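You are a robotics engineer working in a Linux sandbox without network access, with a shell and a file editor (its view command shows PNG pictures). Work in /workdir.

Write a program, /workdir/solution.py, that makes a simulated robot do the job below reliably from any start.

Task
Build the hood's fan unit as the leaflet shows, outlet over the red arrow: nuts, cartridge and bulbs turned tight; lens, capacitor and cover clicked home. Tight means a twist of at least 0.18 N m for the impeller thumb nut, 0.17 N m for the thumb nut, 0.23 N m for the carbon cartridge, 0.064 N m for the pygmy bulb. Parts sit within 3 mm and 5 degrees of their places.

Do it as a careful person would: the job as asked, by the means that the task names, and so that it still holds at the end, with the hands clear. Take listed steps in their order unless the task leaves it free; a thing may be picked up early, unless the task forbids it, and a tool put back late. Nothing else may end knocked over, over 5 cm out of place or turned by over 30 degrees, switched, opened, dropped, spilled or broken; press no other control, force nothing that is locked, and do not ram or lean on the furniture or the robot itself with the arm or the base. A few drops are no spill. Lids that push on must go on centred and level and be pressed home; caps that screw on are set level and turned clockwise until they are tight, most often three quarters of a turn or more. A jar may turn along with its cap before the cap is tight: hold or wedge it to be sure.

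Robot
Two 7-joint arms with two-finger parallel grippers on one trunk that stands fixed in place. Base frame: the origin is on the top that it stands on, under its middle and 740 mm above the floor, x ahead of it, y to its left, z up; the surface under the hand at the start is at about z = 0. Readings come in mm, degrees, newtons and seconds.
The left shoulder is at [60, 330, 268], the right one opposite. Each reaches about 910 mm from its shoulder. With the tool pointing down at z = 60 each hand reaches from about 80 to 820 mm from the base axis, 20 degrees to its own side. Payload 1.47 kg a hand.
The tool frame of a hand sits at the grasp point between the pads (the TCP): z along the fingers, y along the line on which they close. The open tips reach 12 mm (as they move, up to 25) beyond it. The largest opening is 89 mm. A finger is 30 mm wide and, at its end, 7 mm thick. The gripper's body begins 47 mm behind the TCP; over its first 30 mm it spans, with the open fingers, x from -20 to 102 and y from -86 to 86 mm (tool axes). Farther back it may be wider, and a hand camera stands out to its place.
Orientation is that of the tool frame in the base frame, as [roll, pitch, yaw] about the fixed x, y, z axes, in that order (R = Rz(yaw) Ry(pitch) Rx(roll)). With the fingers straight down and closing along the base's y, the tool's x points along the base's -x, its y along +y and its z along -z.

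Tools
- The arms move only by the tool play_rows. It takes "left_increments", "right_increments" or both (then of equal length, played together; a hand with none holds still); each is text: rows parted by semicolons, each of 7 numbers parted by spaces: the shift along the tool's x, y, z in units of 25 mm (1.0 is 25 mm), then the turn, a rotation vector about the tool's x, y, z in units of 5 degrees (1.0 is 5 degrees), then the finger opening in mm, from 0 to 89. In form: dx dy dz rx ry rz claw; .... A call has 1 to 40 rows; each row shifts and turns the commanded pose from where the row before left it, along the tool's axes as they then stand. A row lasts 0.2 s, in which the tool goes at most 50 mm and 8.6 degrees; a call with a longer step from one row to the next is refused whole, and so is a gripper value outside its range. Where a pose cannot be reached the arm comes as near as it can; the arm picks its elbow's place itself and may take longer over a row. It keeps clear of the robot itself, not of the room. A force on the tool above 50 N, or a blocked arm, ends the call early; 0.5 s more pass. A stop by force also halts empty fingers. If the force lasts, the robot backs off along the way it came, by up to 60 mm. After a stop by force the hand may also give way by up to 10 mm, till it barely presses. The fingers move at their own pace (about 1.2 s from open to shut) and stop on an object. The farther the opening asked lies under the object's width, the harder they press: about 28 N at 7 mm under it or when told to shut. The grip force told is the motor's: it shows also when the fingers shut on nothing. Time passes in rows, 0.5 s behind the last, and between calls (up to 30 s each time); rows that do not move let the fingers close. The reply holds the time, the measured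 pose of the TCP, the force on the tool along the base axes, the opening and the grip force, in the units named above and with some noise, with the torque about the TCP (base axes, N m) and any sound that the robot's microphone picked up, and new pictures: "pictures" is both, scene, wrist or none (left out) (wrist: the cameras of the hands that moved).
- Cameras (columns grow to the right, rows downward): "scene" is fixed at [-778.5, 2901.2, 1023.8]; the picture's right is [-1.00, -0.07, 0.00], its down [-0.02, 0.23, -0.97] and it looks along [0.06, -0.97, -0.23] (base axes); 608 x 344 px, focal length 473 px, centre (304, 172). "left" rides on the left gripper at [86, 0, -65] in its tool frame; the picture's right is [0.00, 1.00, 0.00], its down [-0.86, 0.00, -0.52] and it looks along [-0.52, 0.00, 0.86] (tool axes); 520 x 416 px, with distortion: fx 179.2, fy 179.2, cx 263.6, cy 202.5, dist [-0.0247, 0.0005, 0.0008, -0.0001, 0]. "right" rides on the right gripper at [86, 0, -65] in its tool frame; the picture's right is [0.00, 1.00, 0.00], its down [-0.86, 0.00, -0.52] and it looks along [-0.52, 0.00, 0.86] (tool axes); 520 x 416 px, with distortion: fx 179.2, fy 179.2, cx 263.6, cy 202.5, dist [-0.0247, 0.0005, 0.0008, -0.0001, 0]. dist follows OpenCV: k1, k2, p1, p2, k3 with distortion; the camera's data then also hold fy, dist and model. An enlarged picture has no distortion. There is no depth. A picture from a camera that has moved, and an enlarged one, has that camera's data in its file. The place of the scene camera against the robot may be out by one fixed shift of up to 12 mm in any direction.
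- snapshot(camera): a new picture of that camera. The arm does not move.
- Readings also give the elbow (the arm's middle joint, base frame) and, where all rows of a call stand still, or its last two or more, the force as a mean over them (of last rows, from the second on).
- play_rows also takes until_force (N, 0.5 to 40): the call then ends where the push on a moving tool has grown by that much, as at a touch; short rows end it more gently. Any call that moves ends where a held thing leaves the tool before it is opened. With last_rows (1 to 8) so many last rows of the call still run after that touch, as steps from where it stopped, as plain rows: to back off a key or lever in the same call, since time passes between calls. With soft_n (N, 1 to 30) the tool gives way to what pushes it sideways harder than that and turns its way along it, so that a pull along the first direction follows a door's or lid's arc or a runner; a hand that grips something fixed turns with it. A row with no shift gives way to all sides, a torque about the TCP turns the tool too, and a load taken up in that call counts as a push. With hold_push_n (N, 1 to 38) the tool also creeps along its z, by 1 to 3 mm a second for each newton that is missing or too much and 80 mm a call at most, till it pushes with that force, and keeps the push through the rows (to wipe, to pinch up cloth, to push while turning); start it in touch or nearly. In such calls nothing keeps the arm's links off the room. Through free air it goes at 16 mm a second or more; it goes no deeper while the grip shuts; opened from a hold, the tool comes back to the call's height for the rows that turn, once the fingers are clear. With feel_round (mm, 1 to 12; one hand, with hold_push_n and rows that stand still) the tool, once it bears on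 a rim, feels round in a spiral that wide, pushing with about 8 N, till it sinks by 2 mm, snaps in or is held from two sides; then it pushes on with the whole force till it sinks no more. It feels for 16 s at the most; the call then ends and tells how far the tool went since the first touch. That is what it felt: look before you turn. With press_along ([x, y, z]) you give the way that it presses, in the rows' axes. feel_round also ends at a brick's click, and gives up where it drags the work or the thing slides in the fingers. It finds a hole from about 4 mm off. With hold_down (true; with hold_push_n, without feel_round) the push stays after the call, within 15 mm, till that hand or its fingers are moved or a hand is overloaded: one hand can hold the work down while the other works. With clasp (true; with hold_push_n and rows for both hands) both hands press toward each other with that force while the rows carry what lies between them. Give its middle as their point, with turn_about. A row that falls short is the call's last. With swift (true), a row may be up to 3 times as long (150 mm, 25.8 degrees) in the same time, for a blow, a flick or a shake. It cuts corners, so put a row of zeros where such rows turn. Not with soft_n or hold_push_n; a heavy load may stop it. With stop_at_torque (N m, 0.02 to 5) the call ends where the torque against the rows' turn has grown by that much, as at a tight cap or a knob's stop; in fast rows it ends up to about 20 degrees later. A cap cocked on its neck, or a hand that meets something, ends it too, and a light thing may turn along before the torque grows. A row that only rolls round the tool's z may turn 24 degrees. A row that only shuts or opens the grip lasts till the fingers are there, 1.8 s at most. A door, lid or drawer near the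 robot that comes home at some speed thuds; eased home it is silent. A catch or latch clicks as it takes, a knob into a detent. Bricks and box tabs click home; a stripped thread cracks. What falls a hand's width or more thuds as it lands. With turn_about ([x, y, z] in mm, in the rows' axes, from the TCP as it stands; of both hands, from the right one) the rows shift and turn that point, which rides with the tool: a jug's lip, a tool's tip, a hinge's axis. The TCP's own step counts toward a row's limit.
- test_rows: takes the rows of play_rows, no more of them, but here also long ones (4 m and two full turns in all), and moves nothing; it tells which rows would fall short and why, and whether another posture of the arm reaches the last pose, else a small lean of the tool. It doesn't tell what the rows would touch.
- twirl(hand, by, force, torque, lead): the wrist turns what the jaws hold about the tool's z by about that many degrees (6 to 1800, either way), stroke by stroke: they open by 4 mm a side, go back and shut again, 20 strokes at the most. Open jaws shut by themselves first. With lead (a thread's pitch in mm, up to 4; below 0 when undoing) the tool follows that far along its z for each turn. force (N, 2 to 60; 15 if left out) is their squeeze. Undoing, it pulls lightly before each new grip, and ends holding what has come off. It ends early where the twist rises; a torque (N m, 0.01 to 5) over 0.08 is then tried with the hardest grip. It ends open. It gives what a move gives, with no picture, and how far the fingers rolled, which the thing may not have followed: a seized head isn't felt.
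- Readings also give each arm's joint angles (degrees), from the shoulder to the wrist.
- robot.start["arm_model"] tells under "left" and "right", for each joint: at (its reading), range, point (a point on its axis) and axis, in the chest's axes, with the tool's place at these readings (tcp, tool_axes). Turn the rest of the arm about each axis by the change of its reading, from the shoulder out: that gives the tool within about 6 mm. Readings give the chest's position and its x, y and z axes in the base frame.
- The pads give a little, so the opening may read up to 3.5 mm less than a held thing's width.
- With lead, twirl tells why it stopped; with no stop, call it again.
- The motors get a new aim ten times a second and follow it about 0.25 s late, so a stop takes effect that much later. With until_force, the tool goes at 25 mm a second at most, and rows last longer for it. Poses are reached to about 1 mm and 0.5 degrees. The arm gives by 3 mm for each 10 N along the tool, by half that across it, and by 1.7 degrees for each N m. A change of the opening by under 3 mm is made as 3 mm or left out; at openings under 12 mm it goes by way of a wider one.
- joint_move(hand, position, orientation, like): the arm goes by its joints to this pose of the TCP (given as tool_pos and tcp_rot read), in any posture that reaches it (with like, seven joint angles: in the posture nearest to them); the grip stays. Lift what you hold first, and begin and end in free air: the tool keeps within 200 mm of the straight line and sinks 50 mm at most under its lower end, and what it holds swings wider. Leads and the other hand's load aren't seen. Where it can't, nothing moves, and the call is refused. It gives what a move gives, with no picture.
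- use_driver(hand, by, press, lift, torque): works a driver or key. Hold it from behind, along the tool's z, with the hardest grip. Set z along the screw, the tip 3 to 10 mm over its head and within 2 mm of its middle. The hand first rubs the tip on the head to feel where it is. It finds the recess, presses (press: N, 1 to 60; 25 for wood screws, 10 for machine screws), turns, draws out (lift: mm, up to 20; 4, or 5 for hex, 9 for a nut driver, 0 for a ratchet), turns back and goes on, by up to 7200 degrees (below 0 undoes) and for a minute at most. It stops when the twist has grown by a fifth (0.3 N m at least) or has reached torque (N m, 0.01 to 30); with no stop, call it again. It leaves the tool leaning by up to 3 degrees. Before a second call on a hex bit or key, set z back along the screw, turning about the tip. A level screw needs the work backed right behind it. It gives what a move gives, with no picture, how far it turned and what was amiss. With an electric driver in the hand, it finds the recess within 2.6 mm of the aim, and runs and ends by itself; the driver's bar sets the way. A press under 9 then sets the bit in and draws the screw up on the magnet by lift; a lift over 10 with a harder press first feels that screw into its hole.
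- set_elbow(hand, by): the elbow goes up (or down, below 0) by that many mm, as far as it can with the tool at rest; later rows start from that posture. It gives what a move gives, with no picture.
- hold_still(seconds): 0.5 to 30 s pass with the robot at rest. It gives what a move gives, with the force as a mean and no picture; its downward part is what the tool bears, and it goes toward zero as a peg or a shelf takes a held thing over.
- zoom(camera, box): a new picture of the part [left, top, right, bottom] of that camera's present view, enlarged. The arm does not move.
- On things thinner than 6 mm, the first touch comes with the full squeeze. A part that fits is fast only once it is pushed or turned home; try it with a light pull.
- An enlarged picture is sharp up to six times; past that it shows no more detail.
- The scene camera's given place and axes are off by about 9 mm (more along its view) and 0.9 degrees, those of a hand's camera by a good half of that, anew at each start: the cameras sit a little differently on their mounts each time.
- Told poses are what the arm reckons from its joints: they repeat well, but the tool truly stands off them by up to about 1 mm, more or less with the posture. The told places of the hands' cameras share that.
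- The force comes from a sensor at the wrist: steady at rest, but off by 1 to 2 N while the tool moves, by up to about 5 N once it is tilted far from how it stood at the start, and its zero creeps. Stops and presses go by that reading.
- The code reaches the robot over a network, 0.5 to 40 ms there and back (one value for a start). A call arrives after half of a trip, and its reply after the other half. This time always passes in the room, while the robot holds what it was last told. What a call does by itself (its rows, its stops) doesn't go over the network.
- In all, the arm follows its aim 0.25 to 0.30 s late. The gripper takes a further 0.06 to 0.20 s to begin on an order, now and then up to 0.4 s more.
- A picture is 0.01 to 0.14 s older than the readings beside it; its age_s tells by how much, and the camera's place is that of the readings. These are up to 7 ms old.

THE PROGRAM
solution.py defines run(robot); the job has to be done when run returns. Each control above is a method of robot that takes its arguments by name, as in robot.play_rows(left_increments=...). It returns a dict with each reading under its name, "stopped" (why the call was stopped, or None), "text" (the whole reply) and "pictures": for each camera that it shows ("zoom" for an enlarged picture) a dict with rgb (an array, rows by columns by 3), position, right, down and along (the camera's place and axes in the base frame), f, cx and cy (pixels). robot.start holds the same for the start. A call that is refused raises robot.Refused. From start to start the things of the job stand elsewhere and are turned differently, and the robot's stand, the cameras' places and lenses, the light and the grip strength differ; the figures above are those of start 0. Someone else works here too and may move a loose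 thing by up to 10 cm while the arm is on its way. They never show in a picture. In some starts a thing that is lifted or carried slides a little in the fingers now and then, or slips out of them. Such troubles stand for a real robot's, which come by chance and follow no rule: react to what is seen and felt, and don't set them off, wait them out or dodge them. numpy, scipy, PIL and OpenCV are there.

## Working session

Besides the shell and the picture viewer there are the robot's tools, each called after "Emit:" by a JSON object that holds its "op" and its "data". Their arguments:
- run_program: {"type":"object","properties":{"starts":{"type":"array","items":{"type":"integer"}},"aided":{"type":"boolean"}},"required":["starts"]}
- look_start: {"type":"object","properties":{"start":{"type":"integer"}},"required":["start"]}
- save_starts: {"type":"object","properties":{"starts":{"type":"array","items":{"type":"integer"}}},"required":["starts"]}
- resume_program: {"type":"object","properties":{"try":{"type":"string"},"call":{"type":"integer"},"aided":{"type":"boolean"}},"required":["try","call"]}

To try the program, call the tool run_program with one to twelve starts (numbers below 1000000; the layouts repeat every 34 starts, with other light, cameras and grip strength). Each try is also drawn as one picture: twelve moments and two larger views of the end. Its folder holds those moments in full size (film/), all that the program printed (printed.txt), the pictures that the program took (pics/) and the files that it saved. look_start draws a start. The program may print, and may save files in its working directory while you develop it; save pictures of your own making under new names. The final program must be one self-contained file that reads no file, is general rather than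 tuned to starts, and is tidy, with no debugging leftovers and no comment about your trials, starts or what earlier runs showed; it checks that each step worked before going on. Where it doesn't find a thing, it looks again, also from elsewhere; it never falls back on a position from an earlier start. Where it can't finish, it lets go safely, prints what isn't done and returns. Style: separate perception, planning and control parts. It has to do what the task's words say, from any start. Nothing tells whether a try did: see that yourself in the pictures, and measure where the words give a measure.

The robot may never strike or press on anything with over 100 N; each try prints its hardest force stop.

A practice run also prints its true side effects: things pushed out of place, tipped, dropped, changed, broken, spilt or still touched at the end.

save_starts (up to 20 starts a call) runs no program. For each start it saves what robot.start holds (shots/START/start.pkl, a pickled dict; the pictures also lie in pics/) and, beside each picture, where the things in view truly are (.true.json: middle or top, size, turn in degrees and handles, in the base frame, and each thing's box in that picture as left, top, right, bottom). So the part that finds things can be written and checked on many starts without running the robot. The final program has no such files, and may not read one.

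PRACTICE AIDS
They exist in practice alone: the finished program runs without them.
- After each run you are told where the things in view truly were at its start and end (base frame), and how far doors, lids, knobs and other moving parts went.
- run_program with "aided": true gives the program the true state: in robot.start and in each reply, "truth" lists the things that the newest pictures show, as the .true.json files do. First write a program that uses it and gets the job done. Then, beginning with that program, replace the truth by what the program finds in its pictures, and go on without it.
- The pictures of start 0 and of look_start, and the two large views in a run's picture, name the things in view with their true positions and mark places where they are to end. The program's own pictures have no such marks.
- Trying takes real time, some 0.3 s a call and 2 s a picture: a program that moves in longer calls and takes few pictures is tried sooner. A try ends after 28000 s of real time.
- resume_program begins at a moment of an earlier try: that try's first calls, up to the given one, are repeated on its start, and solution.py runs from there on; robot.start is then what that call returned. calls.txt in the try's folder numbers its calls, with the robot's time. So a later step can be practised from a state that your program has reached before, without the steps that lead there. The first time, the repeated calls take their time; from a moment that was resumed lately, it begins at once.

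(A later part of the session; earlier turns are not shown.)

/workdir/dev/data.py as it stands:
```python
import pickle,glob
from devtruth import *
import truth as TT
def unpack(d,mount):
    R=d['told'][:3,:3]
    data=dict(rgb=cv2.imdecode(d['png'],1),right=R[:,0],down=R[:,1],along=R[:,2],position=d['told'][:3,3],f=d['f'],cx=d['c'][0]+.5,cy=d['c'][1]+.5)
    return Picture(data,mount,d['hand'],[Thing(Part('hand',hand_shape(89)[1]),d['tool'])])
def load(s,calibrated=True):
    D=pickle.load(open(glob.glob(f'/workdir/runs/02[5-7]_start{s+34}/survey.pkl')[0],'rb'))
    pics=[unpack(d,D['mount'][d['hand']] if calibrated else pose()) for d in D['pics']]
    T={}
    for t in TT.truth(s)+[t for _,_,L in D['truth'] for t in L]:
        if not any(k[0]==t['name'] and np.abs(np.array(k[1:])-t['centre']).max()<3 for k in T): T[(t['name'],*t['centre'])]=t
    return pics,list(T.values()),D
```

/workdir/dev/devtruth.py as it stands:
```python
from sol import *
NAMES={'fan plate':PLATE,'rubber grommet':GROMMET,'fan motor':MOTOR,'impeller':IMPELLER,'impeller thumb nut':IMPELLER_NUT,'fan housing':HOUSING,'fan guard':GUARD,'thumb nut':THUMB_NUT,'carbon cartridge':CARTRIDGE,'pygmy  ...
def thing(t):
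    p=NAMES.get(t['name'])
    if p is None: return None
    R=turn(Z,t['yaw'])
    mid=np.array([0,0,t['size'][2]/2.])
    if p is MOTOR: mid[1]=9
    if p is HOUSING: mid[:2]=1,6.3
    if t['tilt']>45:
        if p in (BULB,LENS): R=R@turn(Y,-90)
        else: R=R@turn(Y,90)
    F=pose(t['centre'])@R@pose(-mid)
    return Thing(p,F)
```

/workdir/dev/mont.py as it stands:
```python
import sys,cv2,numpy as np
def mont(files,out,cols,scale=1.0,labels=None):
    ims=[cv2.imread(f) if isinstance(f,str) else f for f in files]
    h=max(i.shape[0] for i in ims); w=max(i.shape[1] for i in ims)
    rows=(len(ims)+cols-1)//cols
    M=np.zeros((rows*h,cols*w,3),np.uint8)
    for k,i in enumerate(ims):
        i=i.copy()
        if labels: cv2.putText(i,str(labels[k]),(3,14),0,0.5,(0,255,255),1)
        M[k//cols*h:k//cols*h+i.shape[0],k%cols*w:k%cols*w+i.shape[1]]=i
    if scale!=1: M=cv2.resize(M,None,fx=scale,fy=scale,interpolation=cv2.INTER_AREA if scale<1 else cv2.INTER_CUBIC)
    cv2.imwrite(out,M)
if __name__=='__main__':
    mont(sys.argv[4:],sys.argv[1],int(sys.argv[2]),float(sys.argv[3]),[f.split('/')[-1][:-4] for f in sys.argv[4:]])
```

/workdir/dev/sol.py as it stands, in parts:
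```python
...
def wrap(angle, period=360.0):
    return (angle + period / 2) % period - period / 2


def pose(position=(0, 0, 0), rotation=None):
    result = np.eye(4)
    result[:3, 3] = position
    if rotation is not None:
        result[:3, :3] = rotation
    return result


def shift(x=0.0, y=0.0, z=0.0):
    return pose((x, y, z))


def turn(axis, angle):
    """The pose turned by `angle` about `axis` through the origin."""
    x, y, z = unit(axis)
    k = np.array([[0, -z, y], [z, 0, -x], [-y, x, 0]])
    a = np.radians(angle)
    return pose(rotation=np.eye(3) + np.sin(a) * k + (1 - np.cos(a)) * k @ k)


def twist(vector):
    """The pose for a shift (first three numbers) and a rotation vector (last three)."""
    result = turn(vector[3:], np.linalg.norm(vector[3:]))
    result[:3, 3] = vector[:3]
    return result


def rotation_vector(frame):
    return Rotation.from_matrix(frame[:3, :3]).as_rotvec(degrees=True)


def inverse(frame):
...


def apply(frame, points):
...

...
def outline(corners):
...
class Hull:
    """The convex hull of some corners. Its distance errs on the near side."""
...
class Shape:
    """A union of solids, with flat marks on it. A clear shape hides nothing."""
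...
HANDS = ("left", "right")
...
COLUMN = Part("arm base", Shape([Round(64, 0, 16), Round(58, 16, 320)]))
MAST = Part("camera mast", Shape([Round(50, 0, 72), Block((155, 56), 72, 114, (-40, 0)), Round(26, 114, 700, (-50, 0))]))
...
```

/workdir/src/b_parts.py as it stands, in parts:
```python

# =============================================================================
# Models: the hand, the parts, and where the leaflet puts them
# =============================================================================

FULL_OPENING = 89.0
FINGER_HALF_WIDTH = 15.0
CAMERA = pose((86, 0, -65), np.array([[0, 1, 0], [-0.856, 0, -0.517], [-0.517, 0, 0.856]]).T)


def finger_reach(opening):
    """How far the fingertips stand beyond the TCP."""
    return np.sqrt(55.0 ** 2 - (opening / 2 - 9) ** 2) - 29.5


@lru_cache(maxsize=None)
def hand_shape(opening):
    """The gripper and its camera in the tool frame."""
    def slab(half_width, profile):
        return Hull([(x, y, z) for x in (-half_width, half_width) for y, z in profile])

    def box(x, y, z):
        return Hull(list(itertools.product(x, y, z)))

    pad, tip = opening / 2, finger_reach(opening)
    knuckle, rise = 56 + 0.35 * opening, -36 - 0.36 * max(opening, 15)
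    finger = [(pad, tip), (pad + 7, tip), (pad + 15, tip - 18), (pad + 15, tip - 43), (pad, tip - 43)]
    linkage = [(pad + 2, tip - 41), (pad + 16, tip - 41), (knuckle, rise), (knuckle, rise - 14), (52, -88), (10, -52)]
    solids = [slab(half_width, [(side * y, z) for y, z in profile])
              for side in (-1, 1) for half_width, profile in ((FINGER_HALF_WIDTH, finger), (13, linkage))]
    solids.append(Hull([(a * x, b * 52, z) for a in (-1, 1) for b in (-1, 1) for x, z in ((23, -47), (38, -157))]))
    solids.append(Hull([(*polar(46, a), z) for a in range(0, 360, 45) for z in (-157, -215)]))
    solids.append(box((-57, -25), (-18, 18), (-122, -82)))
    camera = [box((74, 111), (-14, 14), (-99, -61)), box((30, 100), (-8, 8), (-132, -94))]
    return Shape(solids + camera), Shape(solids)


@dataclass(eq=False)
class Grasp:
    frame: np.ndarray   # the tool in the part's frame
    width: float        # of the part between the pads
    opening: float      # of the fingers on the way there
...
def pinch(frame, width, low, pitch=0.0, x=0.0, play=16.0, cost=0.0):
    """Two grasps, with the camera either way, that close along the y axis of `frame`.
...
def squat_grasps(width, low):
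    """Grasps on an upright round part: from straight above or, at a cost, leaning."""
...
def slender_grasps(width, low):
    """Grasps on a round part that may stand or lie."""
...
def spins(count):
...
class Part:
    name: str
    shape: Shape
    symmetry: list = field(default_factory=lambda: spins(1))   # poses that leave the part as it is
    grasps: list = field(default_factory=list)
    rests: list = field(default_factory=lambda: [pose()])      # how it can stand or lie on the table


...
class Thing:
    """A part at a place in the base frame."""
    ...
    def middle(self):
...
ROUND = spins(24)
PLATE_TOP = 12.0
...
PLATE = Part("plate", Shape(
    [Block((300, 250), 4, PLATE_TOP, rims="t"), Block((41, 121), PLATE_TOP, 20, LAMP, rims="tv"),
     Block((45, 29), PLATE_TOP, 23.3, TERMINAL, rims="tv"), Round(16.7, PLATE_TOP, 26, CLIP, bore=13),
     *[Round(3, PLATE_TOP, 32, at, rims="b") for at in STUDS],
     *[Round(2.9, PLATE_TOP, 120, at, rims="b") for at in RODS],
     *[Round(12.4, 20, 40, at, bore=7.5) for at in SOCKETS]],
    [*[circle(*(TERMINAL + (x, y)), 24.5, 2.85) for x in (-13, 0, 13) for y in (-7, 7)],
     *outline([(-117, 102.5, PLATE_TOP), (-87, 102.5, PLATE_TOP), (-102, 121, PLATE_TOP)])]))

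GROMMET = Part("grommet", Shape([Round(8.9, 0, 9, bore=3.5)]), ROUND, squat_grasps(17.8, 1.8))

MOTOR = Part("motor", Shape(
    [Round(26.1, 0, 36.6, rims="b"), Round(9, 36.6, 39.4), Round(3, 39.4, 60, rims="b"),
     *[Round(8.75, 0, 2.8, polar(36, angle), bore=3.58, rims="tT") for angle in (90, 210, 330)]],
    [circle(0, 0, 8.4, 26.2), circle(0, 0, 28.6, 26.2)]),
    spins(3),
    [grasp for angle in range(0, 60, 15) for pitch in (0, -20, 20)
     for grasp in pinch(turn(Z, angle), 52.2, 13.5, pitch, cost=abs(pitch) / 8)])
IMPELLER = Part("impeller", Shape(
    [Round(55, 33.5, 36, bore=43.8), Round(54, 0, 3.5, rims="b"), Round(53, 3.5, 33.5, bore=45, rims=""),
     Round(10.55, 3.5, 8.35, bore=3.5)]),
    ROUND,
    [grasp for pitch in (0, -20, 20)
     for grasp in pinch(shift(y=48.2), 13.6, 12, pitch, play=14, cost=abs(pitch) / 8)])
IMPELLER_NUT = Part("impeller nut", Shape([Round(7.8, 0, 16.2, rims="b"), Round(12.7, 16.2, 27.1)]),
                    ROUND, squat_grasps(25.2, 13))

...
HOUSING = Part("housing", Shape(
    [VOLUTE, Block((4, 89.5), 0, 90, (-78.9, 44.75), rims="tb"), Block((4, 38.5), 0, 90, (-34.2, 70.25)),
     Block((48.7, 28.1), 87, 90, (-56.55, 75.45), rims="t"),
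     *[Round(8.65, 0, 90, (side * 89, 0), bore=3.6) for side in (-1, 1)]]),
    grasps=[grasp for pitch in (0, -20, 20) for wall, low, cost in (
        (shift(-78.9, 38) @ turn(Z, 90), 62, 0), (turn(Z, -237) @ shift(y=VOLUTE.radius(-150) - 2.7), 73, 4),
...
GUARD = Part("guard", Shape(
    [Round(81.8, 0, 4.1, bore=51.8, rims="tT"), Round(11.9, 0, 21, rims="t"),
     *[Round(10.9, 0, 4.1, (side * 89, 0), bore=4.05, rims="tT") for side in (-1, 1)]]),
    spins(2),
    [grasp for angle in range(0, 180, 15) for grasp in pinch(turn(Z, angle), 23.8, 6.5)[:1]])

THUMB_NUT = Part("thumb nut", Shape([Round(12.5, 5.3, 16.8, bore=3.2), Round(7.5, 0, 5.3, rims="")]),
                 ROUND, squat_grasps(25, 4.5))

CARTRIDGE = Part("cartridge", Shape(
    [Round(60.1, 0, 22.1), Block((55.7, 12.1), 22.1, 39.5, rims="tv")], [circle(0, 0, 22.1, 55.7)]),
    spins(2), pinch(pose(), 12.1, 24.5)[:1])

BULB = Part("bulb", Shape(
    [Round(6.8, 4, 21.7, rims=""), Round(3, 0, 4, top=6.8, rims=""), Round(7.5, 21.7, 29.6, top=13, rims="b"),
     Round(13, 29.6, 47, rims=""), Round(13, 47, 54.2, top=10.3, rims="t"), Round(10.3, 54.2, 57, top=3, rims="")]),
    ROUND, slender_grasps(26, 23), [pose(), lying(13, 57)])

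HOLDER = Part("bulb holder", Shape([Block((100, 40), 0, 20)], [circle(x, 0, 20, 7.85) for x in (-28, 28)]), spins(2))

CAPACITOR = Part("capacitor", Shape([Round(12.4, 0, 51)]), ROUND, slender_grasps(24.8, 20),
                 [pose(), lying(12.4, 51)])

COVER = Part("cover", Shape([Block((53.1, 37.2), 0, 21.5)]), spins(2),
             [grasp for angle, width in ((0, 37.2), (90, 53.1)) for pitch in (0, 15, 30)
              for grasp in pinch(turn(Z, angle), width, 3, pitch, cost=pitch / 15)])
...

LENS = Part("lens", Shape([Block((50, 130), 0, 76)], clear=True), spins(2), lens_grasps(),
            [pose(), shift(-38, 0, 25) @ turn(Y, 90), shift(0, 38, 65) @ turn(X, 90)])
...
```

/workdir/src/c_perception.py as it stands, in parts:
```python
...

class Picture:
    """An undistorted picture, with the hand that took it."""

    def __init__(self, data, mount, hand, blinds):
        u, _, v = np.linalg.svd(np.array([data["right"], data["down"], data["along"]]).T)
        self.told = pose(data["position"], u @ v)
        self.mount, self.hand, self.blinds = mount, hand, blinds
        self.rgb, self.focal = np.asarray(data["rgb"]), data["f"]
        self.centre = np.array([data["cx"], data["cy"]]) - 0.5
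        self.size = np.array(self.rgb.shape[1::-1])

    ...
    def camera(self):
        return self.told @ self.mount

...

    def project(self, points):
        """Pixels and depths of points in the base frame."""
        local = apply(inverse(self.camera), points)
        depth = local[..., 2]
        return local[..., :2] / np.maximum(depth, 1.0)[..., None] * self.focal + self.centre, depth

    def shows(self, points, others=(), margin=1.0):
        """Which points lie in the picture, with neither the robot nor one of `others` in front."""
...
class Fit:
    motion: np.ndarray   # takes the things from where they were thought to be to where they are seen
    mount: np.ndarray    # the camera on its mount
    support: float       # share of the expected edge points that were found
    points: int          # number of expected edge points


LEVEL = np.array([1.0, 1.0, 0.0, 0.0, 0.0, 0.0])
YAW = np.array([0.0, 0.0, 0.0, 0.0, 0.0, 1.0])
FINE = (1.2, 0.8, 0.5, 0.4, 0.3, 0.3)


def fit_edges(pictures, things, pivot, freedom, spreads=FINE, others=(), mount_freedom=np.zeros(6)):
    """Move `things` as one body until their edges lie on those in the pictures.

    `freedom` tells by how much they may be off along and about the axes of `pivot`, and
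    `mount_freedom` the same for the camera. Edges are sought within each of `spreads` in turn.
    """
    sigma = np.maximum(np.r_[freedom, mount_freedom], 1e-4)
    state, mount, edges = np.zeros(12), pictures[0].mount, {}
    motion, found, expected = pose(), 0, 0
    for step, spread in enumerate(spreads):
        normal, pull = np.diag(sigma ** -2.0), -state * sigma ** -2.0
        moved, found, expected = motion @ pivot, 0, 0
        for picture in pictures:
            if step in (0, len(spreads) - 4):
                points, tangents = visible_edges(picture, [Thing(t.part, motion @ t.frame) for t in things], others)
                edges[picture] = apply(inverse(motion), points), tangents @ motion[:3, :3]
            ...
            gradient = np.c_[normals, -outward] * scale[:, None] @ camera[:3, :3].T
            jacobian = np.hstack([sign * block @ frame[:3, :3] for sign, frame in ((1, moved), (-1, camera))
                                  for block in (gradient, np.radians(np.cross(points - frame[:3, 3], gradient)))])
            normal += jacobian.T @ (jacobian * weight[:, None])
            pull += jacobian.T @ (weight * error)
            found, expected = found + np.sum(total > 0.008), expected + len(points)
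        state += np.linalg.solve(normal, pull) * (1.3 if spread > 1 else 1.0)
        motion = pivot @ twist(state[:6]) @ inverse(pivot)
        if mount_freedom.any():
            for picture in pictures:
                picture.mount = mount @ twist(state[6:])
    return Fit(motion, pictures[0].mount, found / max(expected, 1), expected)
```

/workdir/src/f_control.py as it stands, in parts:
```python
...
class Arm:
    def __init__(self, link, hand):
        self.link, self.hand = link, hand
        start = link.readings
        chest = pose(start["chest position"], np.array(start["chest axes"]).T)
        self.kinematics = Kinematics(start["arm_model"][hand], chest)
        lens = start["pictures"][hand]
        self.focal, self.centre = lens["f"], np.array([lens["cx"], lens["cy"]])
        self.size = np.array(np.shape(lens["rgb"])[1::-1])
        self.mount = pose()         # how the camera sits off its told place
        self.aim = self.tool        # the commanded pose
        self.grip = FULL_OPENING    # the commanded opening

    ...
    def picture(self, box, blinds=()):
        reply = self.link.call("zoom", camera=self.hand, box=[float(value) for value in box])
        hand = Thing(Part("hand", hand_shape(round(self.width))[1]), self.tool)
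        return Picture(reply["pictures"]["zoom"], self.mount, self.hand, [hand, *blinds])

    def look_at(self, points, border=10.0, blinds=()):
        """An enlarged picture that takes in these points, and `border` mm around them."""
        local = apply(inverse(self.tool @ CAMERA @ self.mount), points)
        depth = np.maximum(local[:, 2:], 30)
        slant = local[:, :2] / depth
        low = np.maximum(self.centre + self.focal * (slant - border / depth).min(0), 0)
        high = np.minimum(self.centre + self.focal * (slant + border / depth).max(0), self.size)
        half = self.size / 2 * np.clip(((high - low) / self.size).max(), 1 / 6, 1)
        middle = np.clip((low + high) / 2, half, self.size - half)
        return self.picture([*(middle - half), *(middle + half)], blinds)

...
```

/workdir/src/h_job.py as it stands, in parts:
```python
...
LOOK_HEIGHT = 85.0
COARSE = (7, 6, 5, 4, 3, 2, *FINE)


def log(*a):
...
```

View /workdir/v/a.png

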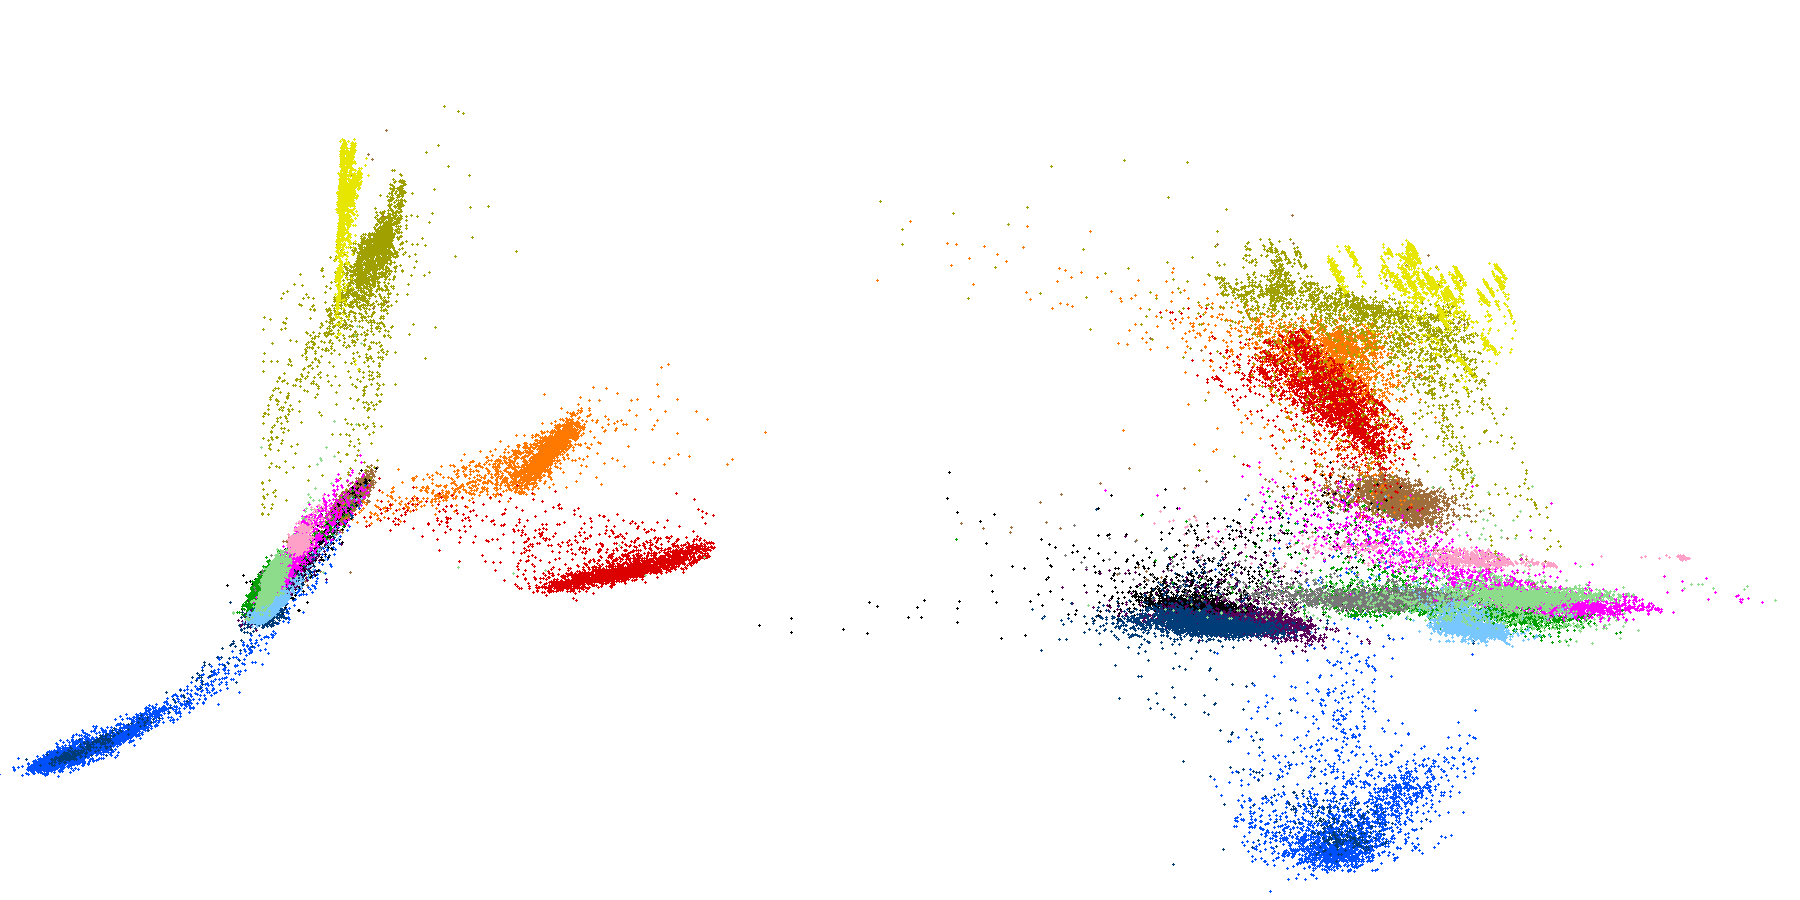

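```bash
cd /workdir && python - <<'E'
p='src/b_parts.py'; s=open(p).read()
s=s.replace('''    shape: Shape
    symmetry''','''    shape: Shape
    colours: dict = field(default_factory=dict)                # the solids that show each colour; all, if none is named
    symmetry''')
def rep(a,b):
    global s
    assert s.count(a)==1,a
    s=s.replace(a,b)
rep('(-102, 121, PLATE_TOP)])]))','(-102, 121, PLATE_TOP)])]),\n    {"pale": (), "dark": (3,)})')
rep('bore=3.5)]), ROUND, squat_grasps(17.8','bore=3.5)]), {"orange": ()}, ROUND, squat_grasps(17.8')
rep('    spins(3),\n','    {"grey": ()}, spins(3),\n')
rep('bore=3.5)]),\n    ROUND,\n','bore=3.5)]),\n    {"grey": ()}, ROUND,\n')
rep('                    ROUND, squat_grasps(25.2','                    {"red": ()}, ROUND, squat_grasps(25.2')
rep('    grasps=[grasp for pitch in (0, -20, 20) for wall','    {"dark": ()},\n    grasps=[grasp for pitch in (0, -20, 20) for wall')
rep('    spins(2),\n    [grasp for angle in range(0, 180','    {"dark": ()}, spins(2),\n    [grasp for angle in range(0, 180')
rep('                 ROUND, squat_grasps(25, 4.5)','                 {"yellow": ()}, ROUND, squat_grasps(25, 4.5)')
rep('    spins(2), pinch(pose(), 12.1','    {"dark": (), "blue": (1,)}, spins(2), pinch(pose(), 12.1')
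rep('    ROUND, slender_grasps(26','    {"pale": ()}, ROUND, slender_grasps(26')
rep('for x in (-28, 28)]), spins(2))','for x in (-28, 28)]),\n              {"beige": ()}, spins(2))')
rep('51)]), ROUND,','51)]), {"blue": ()}, ROUND,')
rep('0, 21.5)]), spins(2),','0, 21.5)]), {"yellow": ()}, spins(2),')
rep('clear=True), spins(2)','clear=True), {"pale": ()}, spins(2)')
rep('''

@dataclass(eq=False)
class Seat:''','''
BOARD = [(-210, -96, 3), (210, -96, 3), (210, 75, 265), (-210, 75, 265)]
LEAFLET = Part("leaflet", Shape([Hull([*BOARD, (-210, 96, 0), (210, 96, 0)])], outline(BOARD)), {"pale": ()})


@dataclass(eq=False)
class Seat:''')
open(p,'w').write(s)

p='src/c_perception.py'; s=open(p).read()
rep('''    def __init__(self, data, mount, hand, blinds):''','''    def __init__(self, data, eye, blinds):''')
rep('''        self.mount, self.hand, self.blinds = mount, hand, blinds
''','''        self.eye, self.blinds = eye, blinds
''')
rep('return self.told @ self.mount','return self.told @ self.eye.mount')
rep('''class Picture:
    """An undistorted picture, with the hand that took it."""
''','''HUES = {"wood": (0, 0), "beige": (-0.11, -0.12), "grey": (-0.18, -0.25), "blue": (-0.5, -0.62),
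        "yellow": (0.02, 0.62), "orange": (0.4, 0.12), "red": (0.55, -0.2)}   # red-green and green-blue, from the wood's


@dataclass
class Eye:
    """What has been learnt about a hand's camera."""
    mount: np.ndarray = field(default_factory=pose)                                # how it sits off its told place
    wood: np.ndarray = field(default_factory=lambda: np.array([0.18, 0.29]))       # the table's hue in its pictures

    def learn_wood(self, pictures):
        hues = np.concatenate([picture.hues()[::5, ::5, :2].reshape(-1, 2) for picture in pictures])
        for reach in (0.16, 0.1, 0.06):
            self.wood = np.median(hues[np.linalg.norm(hues - self.wood, axis=1) < reach], axis=0)


class Picture:
    """An undistorted picture. `blinds` are the parts of the robot that may stand in its way."""
''')
rep('''    def project(self, points):''','''    def hues(self):
        """Red against green, green against blue, and brightness, as logarithms."""
        r, g, b = cv2.split(np.log(cv2.GaussianBlur(self.rgb.astype(np.float32), (0, 0), 1.2) + 6))
        return np.dstack([r - g, g - b, (r + g + b) / 3])

    @cached_property
    def colours(self):
        """A mask for each named colour, and under "any" the pixels that the robot leaves free."""
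        hues = self.hues()
        nearest = np.argmin([np.sum((hues[..., :2] - np.float32(self.eye.wood + hue)) ** 2, -1) for hue in HUES.values()], 0)
        masks = {name: nearest == i for i, name in enumerate(HUES)}
        light = hues[..., 2] - np.median(hues[masks["wood"], 2] if masks["wood"].mean() > 0.05 else hues[..., 2] - 0.3)
        masks["dark"] = masks["grey"] & (light < -0.3)
        masks["pale"] = masks["grey"] & (light > -0.3)
        masks["any"] = np.ones_like(masks["wood"])
        columns, rows = np.meshgrid(*(np.arange(4, size - 4, 8) for size in self.size))
        rays = np.c_[(np.c_[columns.ravel(), rows.ravel()] - self.centre) / self.focal, np.ones(rows.size)]
        rays, eye = rays @ self.camera[:3, :3].T, self.camera[:3, 3]
        free = self.shows(eye + rays * (eye[2] / np.maximum(-rays[:, 2:], 0.3)), margin=2.0).reshape(rows.shape)
        free = cv2.resize(free.astype(np.uint8), tuple(self.size), interpolation=cv2.INTER_NEAREST)
        return {name: mask * free * 255 for name, mask in masks.items()}

    def project(self, points):''')
rep('pictures[0].mount, {}','pictures[0].eye.mount, {}')
rep('''        if mount_freedom.any():
            for picture in pictures:
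                picture.mount = mount @ twist(state[6:])
    return Fit(motion, pictures[0].mount, found''','''        if mount_freedom.any():
            pictures[0].eye.mount = mount @ twist(state[6:])
    return Fit(motion, found''')
rep('''    mount: np.ndarray    # the camera on its mount
''','')
rep('''FINE = (1.2, 0.8, 0.5, 0.4, 0.3, 0.3)
''','''FINE = (1.2, 0.8, 0.5, 0.4, 0.3, 0.3)
COARSE = (7, 6, 5, 4, 3, 2, *FINE)
''')
s+='''

# =============================================================================
# Perception: finding things on the table
# =============================================================================

CELL, STOREY = 3.0, 6.0


def spread_out(points, count):
    """So many of the points, far from each other."""
    chosen, distance = [], np.linalg.norm(points - points.mean(0), axis=1) + 1e6
    while len(chosen) < min(count, len(points)):
        chosen.append(points[distance.argmax()])
        distance = np.minimum(distance, np.linalg.norm(points - chosen[-1], axis=1))
    return np.array(chosen)


@lru_cache(maxsize=None)
def template(part, rest):
    """For one of its rests: points that show each of a part's colours, and points just outside its outline."""
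    shape, frame = part.shape, part.rests[rest]
    inside = {}
    for colour, solids in part.colours.items():
        points = apply(frame, (Shape([shape.solids[i] for i in solids]) if solids else shape).surface)
        points = points[points[:, 2] > points[:, 2].max() - 1] if solids else points
        inside[colour] = points[np.random.default_rng(0).permutation(len(points))[:16 if solids else 48]]
    surface = apply(frame, shape.surface)
    tree = cKDTree(surface[:, :2])
    grid = np.stack(np.meshgrid(*(np.arange(a - 9, b + 9, 2) for a, b in zip(surface.min(0), surface.max(0)[:2]))), -1)
    ring = spread_out(grid[np.abs(tree.query(grid)[0] - 6) < 1], 32)
    return inside, np.c_[ring, [surface[near, 2].max() for near in tree.query_ball_point(ring, 12)]]


class Chart:
    """A part of the table from above: which share of the pictures shows a colour at each cell and height."""

    def __init__(self, pictures, low, high):
        self.pictures, self.border = pictures, 80
        self.corner = np.array(low, float) - self.border * CELL
        self.size = ((np.array(high) - low) / CELL).astype(int) + 2 * self.border
        self.counts = {}

    def places(self, cells):
        return self.corner + CELL * np.asarray(cells)

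    def count(self, colour, storey):
        if (colour, storey) not in self.counts:
            total = np.zeros(self.size, np.float32)
            for picture in self.pictures:
                lens = np.array([[picture.focal, 0, picture.centre[0]], [0, picture.focal, picture.centre[1]], [0, 0, 1]])
                plane = np.array([[0, CELL, self.corner[0]], [CELL, 0, self.corner[1]], [0, 0, storey * STOREY], [0, 0, 1]])
                total += cv2.warpPerspective(picture.colours[colour], lens @ inverse(picture.camera)[:3] @ plane,
                                             tuple(self.size[::-1]), flags=cv2.INTER_LINEAR | cv2.WARP_INVERSE_MAP)
            self.counts[colour, storey] = total if colour == "any" else total / np.maximum(self.count("any", storey), 100)
        return self.counts[colour, storey]

    def shares(self, colour, points, cells):
        """The colour's share at each of the points, as seen from each of the cells."""
        offsets = np.round(points[:, :2] / CELL).astype(int) @ [self.size[1], 1]
        storeys = np.round(points[:, 2] / STOREY).astype(int)
        return np.array([self.count(colour, storey).take(cells + offset) for offset, storey in zip(offsets, storeys)])

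    def guesses(self, part, rest, floor, count):
        """The poses at which the colours best match a part in this rest, with their scores."""
        inside, ring = template(part, rest)
        main = next(iter(inside))
        reach = np.linalg.norm(ring[:, :2], axis=1).max()
        stride = 1 + int(reach / 60)
        grid = np.stack(np.meshgrid(*(np.arange(self.border, size - self.border, stride) for size in self.size)), -1)
        cells = grid.reshape(-1, 2) @ [self.size[1], 1]
        span = 360 / (len(part.symmetry) if abs(part.rests[rest][2, 2]) > 0.9 else 1)
        found = []
        for yaw in np.arange(0, span, np.clip(np.degrees(5 / reach), 3, 15)):
            frame = shift(z=floor) @ turn(Z, yaw)
            live = cells[self.shares(main, apply(frame, inside[main][:4]), cells).mean(0) > 0.3]
            score = np.mean([self.shares(c, apply(frame, points), live).mean(0) for c, points in inside.items()], 0)
            live, score = live[score > 0.35], score[score > 0.35]
            score *= 1 - np.minimum(self.shares(main, apply(frame, ring), live),
                                    self.shares(main, apply(frame, ring * [1, 1, 0]), live)).mean(0)
            found.append(np.c_[score, self.places(np.transpose(np.divmod(live, self.size[1]))), np.full(len(live), yaw)])
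        found, best = np.concatenate(found), []
        while len(best) < count and len(found):
            score, x, y, yaw = found[found[:, 0].argmax()]
            best.append((score, shift(x, y, floor) @ turn(Z, yaw) @ part.rests[rest]))
            found = found[(np.hypot(found[:, 1] - x, found[:, 2] - y) > 0.8 * reach)
                          | (np.abs(wrap(found[:, 3] - yaw, span)) > 120)]
        return best


def overlap(first, second):
    """Whether two things claim the same part of the table."""
    if np.linalg.norm(first.middle - second.middle) > first.part.shape.reach + second.part.shape.reach:
        return False
    return any((b.part.shape.distance(apply(inverse(b.frame), a.surface())) < 0).mean() > 0.12
               for a, b in ((first, second), (second, first)))


def locate(pictures, thing, doubt, spreads, others=()):
    """Slide a thing on its floor until it matches the pictures. Returns the fit."""
    pictures = [picture for picture in pictures if picture.shows(thing.surface()[::20]).any()] or pictures[:1]
    spins_freely = thing.part.symmetry is ROUND and abs(thing.frame[2, 2]) > 0.9
    freedom = doubt * LEVEL + YAW * (not spins_freely) * np.degrees(doubt / min(thing.part.shape.reach, 60))
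    fit = fit_edges(pictures, [thing], pose(thing.middle), freedom, spreads, others)
    thing.frame = fit.motion @ thing.frame
    return fit


def sightings(chart, part, known, count=1, rests=None, floor=0.0):
    """The best places for a part that the known things leave free, as (merit, thing), best first."""
    guesses = [guess for rest in rests or range(len(part.rests)) for guess in chart.guesses(part, rest, floor, count + 12)]
    guesses = [(score, Thing(part, frame)) for score, frame in sorted(guesses, key=lambda guess: -guess[0])]
    guesses = [(score, thing) for score, thing in guesses if not any(overlap(thing, other) for other in known)]
    rated = []
    for score, thing in guesses[:count + 4]:
        fit = locate(chart.pictures, thing, 4, (4, 3, 2, 1.5, 1.2, 1, 0.8, 0.8), known)
        rated.append((score * fit.support * fit.points / (fit.points + 8), thing, score, fit))
    found = []
    for merit, thing, *more in sorted(rated, key=lambda entry: -entry[0]):
        if not any(overlap(thing, other[1]) for other in found):
            found.append((merit, thing, *more))
    return found
'''
open(p,'w').write(s)

p='src/f_control.py'; s=open(p).read()
rep("        self.mount = pose()         # how the camera sits off its told place\n","        self.eye = Eye()\n")
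rep("self.mount, self.hand, [hand, *blinds])","self.eye, [hand, *blinds])")
rep("CAMERA @ self.mount","CAMERA @ self.eye.mount")
open(p,'w').write(s)
p='src/h_job.py'; s=open(p).read()
rep("COARSE = (7, 6, 5, 4, 3, 2, *FINE)\n","")
open(p,'w').write(s)
p='dev/data.py'; s=open(p).read()
rep("def unpack(d,mount):","FIX=[Thing(MAST,pose()),Thing(COLUMN,shift(60,330)),Thing(COLUMN,shift(60,-330))]\ndef unpack(d,eye):")
rep("Picture(data,mount,d['hand'],[Thing(Part('hand',hand_shape(89)[1]),d['tool'])])","Picture(data,eye,[Thing(Part('hand',hand_shape(89)[1]),d['tool']),*FIX])")
rep("    pics=[unpack(d,D['mount'][d['hand']] if calibrated else pose()) for d in D['pics']]\n","""    eyes={h:Eye(D['mount'][h] if calibrated else pose()) for h in HANDS}
    pics=[unpack(d,eyes[d['hand']]) for d in D['pics']]
    for e in eyes.values(): e.learn_wood([p for p in pics if p.eye is e])
""")
open(p,'w').write(s)
p='dev/devtruth.py'; s=open(p).read()
rep("'bulb holder':HOLDER}","'bulb holder':HOLDER,'leaflet':LEAFLET}")
open(p,'w').write(s)
E
python dev/build.py; cd dev; cat > t_det.py <<'E'
from data import *
import sys,time
np.set_printoptions(precision=1,suppress=True,linewidth=200)
ORDER=[(PLATE,1),(LEAFLET,2),(HOUSING,1),(GUARD,1),(CARTRIDGE,1),(IMPELLER,1),(MOTOR,1),(LENS,1),(COVER,1),(CAPACITOR,1),(HOLDER,1),(BULB,2),(IMPELLER_NUT,1),(THUMB_NUT,2),(GROMMET,3)]
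for s in map(int,sys.argv[1:]):
    pics,T,D=load(s); true=[t for t in map(thing,T) if t]
    t0=time.time(); chart=Chart(pics,(-40,-800),(740,1000)); known=list(FIX)
    for part,n in ORDER:
        t1=time.time(); F=sightings(chart,part,known,n); out=[]
        for m,th,sc,fit in F[:n+2]:
            c=[t for t in true if t.part is part]
            e=''
            if c:
                t=min(c,key=lambda t:np.linalg.norm(t.middle-th.middle)); d=np.linalg.norm(t.middle-th.middle)
                a=min(np.linalg.norm(rotation_vector(inverse(t.frame@sy)@th.frame)) for sy in part.symmetry)
                if d<15: e='OK %.0fmm %.0fdeg'%(d,a)
            out.append('%.2f(%.2f*%.2f) %s'%(m,sc,fit.support,e or th.middle.astype(int)))
        known+=[f[1] for f in F[:n]]
        print(s,'%-12s'%part.name,'%.1fs'%(time.time()-t1),' | '.join(out))
    print(time.time()-t0)
E
OMP_NUM_THREADS=1 python t_det.py 21 16
```

```text
21 plate        4.9s 0.52(0.72*0.72) OK 2mm 0deg | 0.14(0.60*0.23) [ 308 -308   62] | 0.11(0.66*0.17) [534  16  62]
21 leaflet      2.4s 0.35(0.56*0.65) OK 3mm 2deg | 0.22(0.58*0.39) [ 344 -596  132] | 0.16(0.51*0.33) [607 317 132]
21 housing      2.4s 0.14(0.52*0.28) [356 114  44] | 0.14(0.50*0.28) [345  23  44] | 0.13(0.44*0.29) [495 128  44]
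21 guard        0.9s 0.44(0.67*0.66) OK 2mm 4deg | 0.13(0.44*0.30) [464  87  10] | 0.11(0.46*0.24) [381  50  10]
21 cartridge    0.3s 0.39(0.77*0.51) OK 3mm 6deg
21 impeller     0.9s 0.81(0.85*0.96) OK 2mm 2deg | 0.19(0.73*0.27) [ 224 -360   17] | 0.15(0.48*0.32) [560 285  18]
21 motor        1.7s 0.45(0.70*0.64) OK 2mm 0deg | 0.25(0.68*0.37) [ 289 -204   29] | 0.19(0.64*0.30) [540 138  29]
21 lens         4.2s 0.64(0.85*0.76) OK 1mm 180deg | 0.25(0.78*0.32) [697 275  64] | 0.16(0.78*0.21) [702 202  65]
21 cover        0.5s 0.67(0.85*0.80) OK 1mm 0deg | 0.39(0.68*0.58) [ 203 -239   10]
21 capacitor    0.6s 0.49(0.76*0.66) OK 2mm 179deg
21 bulb holder  0.5s 0.45(0.73*0.62) OK 1mm 0deg | 0.16(0.59*0.28) [ 34 977  10] | 0.14(0.64*0.22) [410 979  10]
21 bulb         1.8s 0.24(0.79*0.32) [521 392  28] | 0.20(0.84*0.26) [193 970  12] | 0.16(0.92*0.20) [326 975  28] | 0.16(0.82*0.22) [304 956  28]
21 impeller nut 0.2s 0.68(0.83*0.86) OK 3mm 3deg
21 thumb nut    0.3s 0.81(0.89*0.95) OK 3mm 7deg | 0.71(0.93*0.78) OK 3mm 1deg | 0.23(0.49*0.48) [ 208 -258    8] | 0.14(0.46*0.32) [ 186 -244    8]
21 grommet      0.2s 0.73(0.82*0.93) OK 4mm 4deg | 0.72(0.82*0.92) OK 2mm 1deg | 0.60(0.79*0.79) OK 3mm 5deg
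21.62641978263855
16 plate        4.4s 0.66(0.79*0.84) OK 2mm 0deg | 0.11(0.68*0.16) [ 355 -655   61] | 0.10(0.67*0.15) [ 547 -357   61]
16 leaflet      2.0s 0.27(0.50*0.55) OK 5mm 1deg | 0.13(0.44*0.31) [463 928 132] | 0.04(0.45*0.10) [ 523 -799  132]
16 housing      2.3s 0.14(0.51*0.28) [ 524 -239   44] | 0.12(0.52*0.24) [ 410 -237   45] | 0.11(0.48*0.23) [ 468 -321   45]
16 guard        0.7s 0.57(0.76*0.75) OK 1mm 1deg | 0.09(0.44*0.22) [ 470 -215   10] | 0.08(0.41*0.20) [ 528 -277   10]
16 cartridge    0.4s 0.55(0.80*0.70) OK 1mm 0deg
16 impeller     0.7s 0.83(0.85*0.98) OK 1mm 3deg | 0.38(0.88*0.44) [ 277 -706   17] | 0.07(0.60*0.12) [ 499 -464   18]
16 motor        1.0s 0.46(0.67*0.70) [114 121  30] | 0.17(0.73*0.24) [ 341 -549   30] | 0.16(0.63*0.25) [ 577 -791   29]
16 lens         3.0s 0.56(0.84*0.67) OK 2mm 180deg | 0.23(0.79*0.30) [ 295 -694   65] | 0.18(0.79*0.24) [ 577 -800   64]
16 cover        0.5s 0.83(0.88*0.96) OK 2mm 0deg | 0.38(0.70*0.56) [ 252 -590   10]
16 capacitor    0.9s 0.65(0.78*0.86) OK 2mm 0deg
16 bulb holder  0.9s 0.80(0.90*0.90) OK 2mm 0deg | 0.16(0.71*0.22) [ 667 -792    9] | 0.10(0.58*0.18) [168 962  10]
16 bulb         1.5s 0.26(0.77*0.35) [557  17  28] | 0.19(0.75*0.26) [566 131  28] | 0.02(0.76*0.03) [ 15 820  28] | 0.02(0.80*0.03) [-14 834  28]
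16 impeller nut 0.3s 0.75(0.83*0.93) OK 2mm 4deg
16 thumb nut    0.2s 0.64(0.86*0.77) OK 2mm 7deg | 0.62(0.87*0.73) OK 2mm 0deg | 0.21(0.48*0.45) [ 268 -603    8] | 0.19(0.41*0.48) [ 272 -584    8]
16 grommet      0.3s 0.74(0.78*0.99) OK 2mm 6deg | 0.73(0.77*0.99) OK 2mm 5deg | 0.50(0.78*0.68) OK 2mm 2deg
19.077006101608276
```

```bash
cd /workdir/dev; cat > t_b.py <<'E'
from data import *
from mont import mont
import sys
C={'wood':(60,110,160),'beige':(170,200,220),'pale':(255,255,255),'dark':(70,70,70),'blue':(255,80,0),'yellow':(0,230,230),'orange':(0,120,255),'red':(0,0,220)}
def paint(p):
    o=np.zeros_like(p.rgb)
    for k,c in C.items(): o[p.colours[k]>0]=c
    return o
ims=[]
for s,name in ((21,HOUSING),(16,BULB),(21,BULB)):
    pics,T,D=load(s); t=[t for t in map(thing,T) if t and t.part is name][0]
    ps=sorted([p for p in pics if p.shows(t.middle[None])[0]],key=lambda p:np.linalg.norm(p.camera[:3,3]-t.middle))[:2]
    for p in ps: ims+=[p.rgb[...,::-1].copy(),paint(p)]
mont(ims,'../v/a.png',4,0.85)
E
OMP_NUM_THREADS=1 python t_b.py
```

```text
(no output)
```

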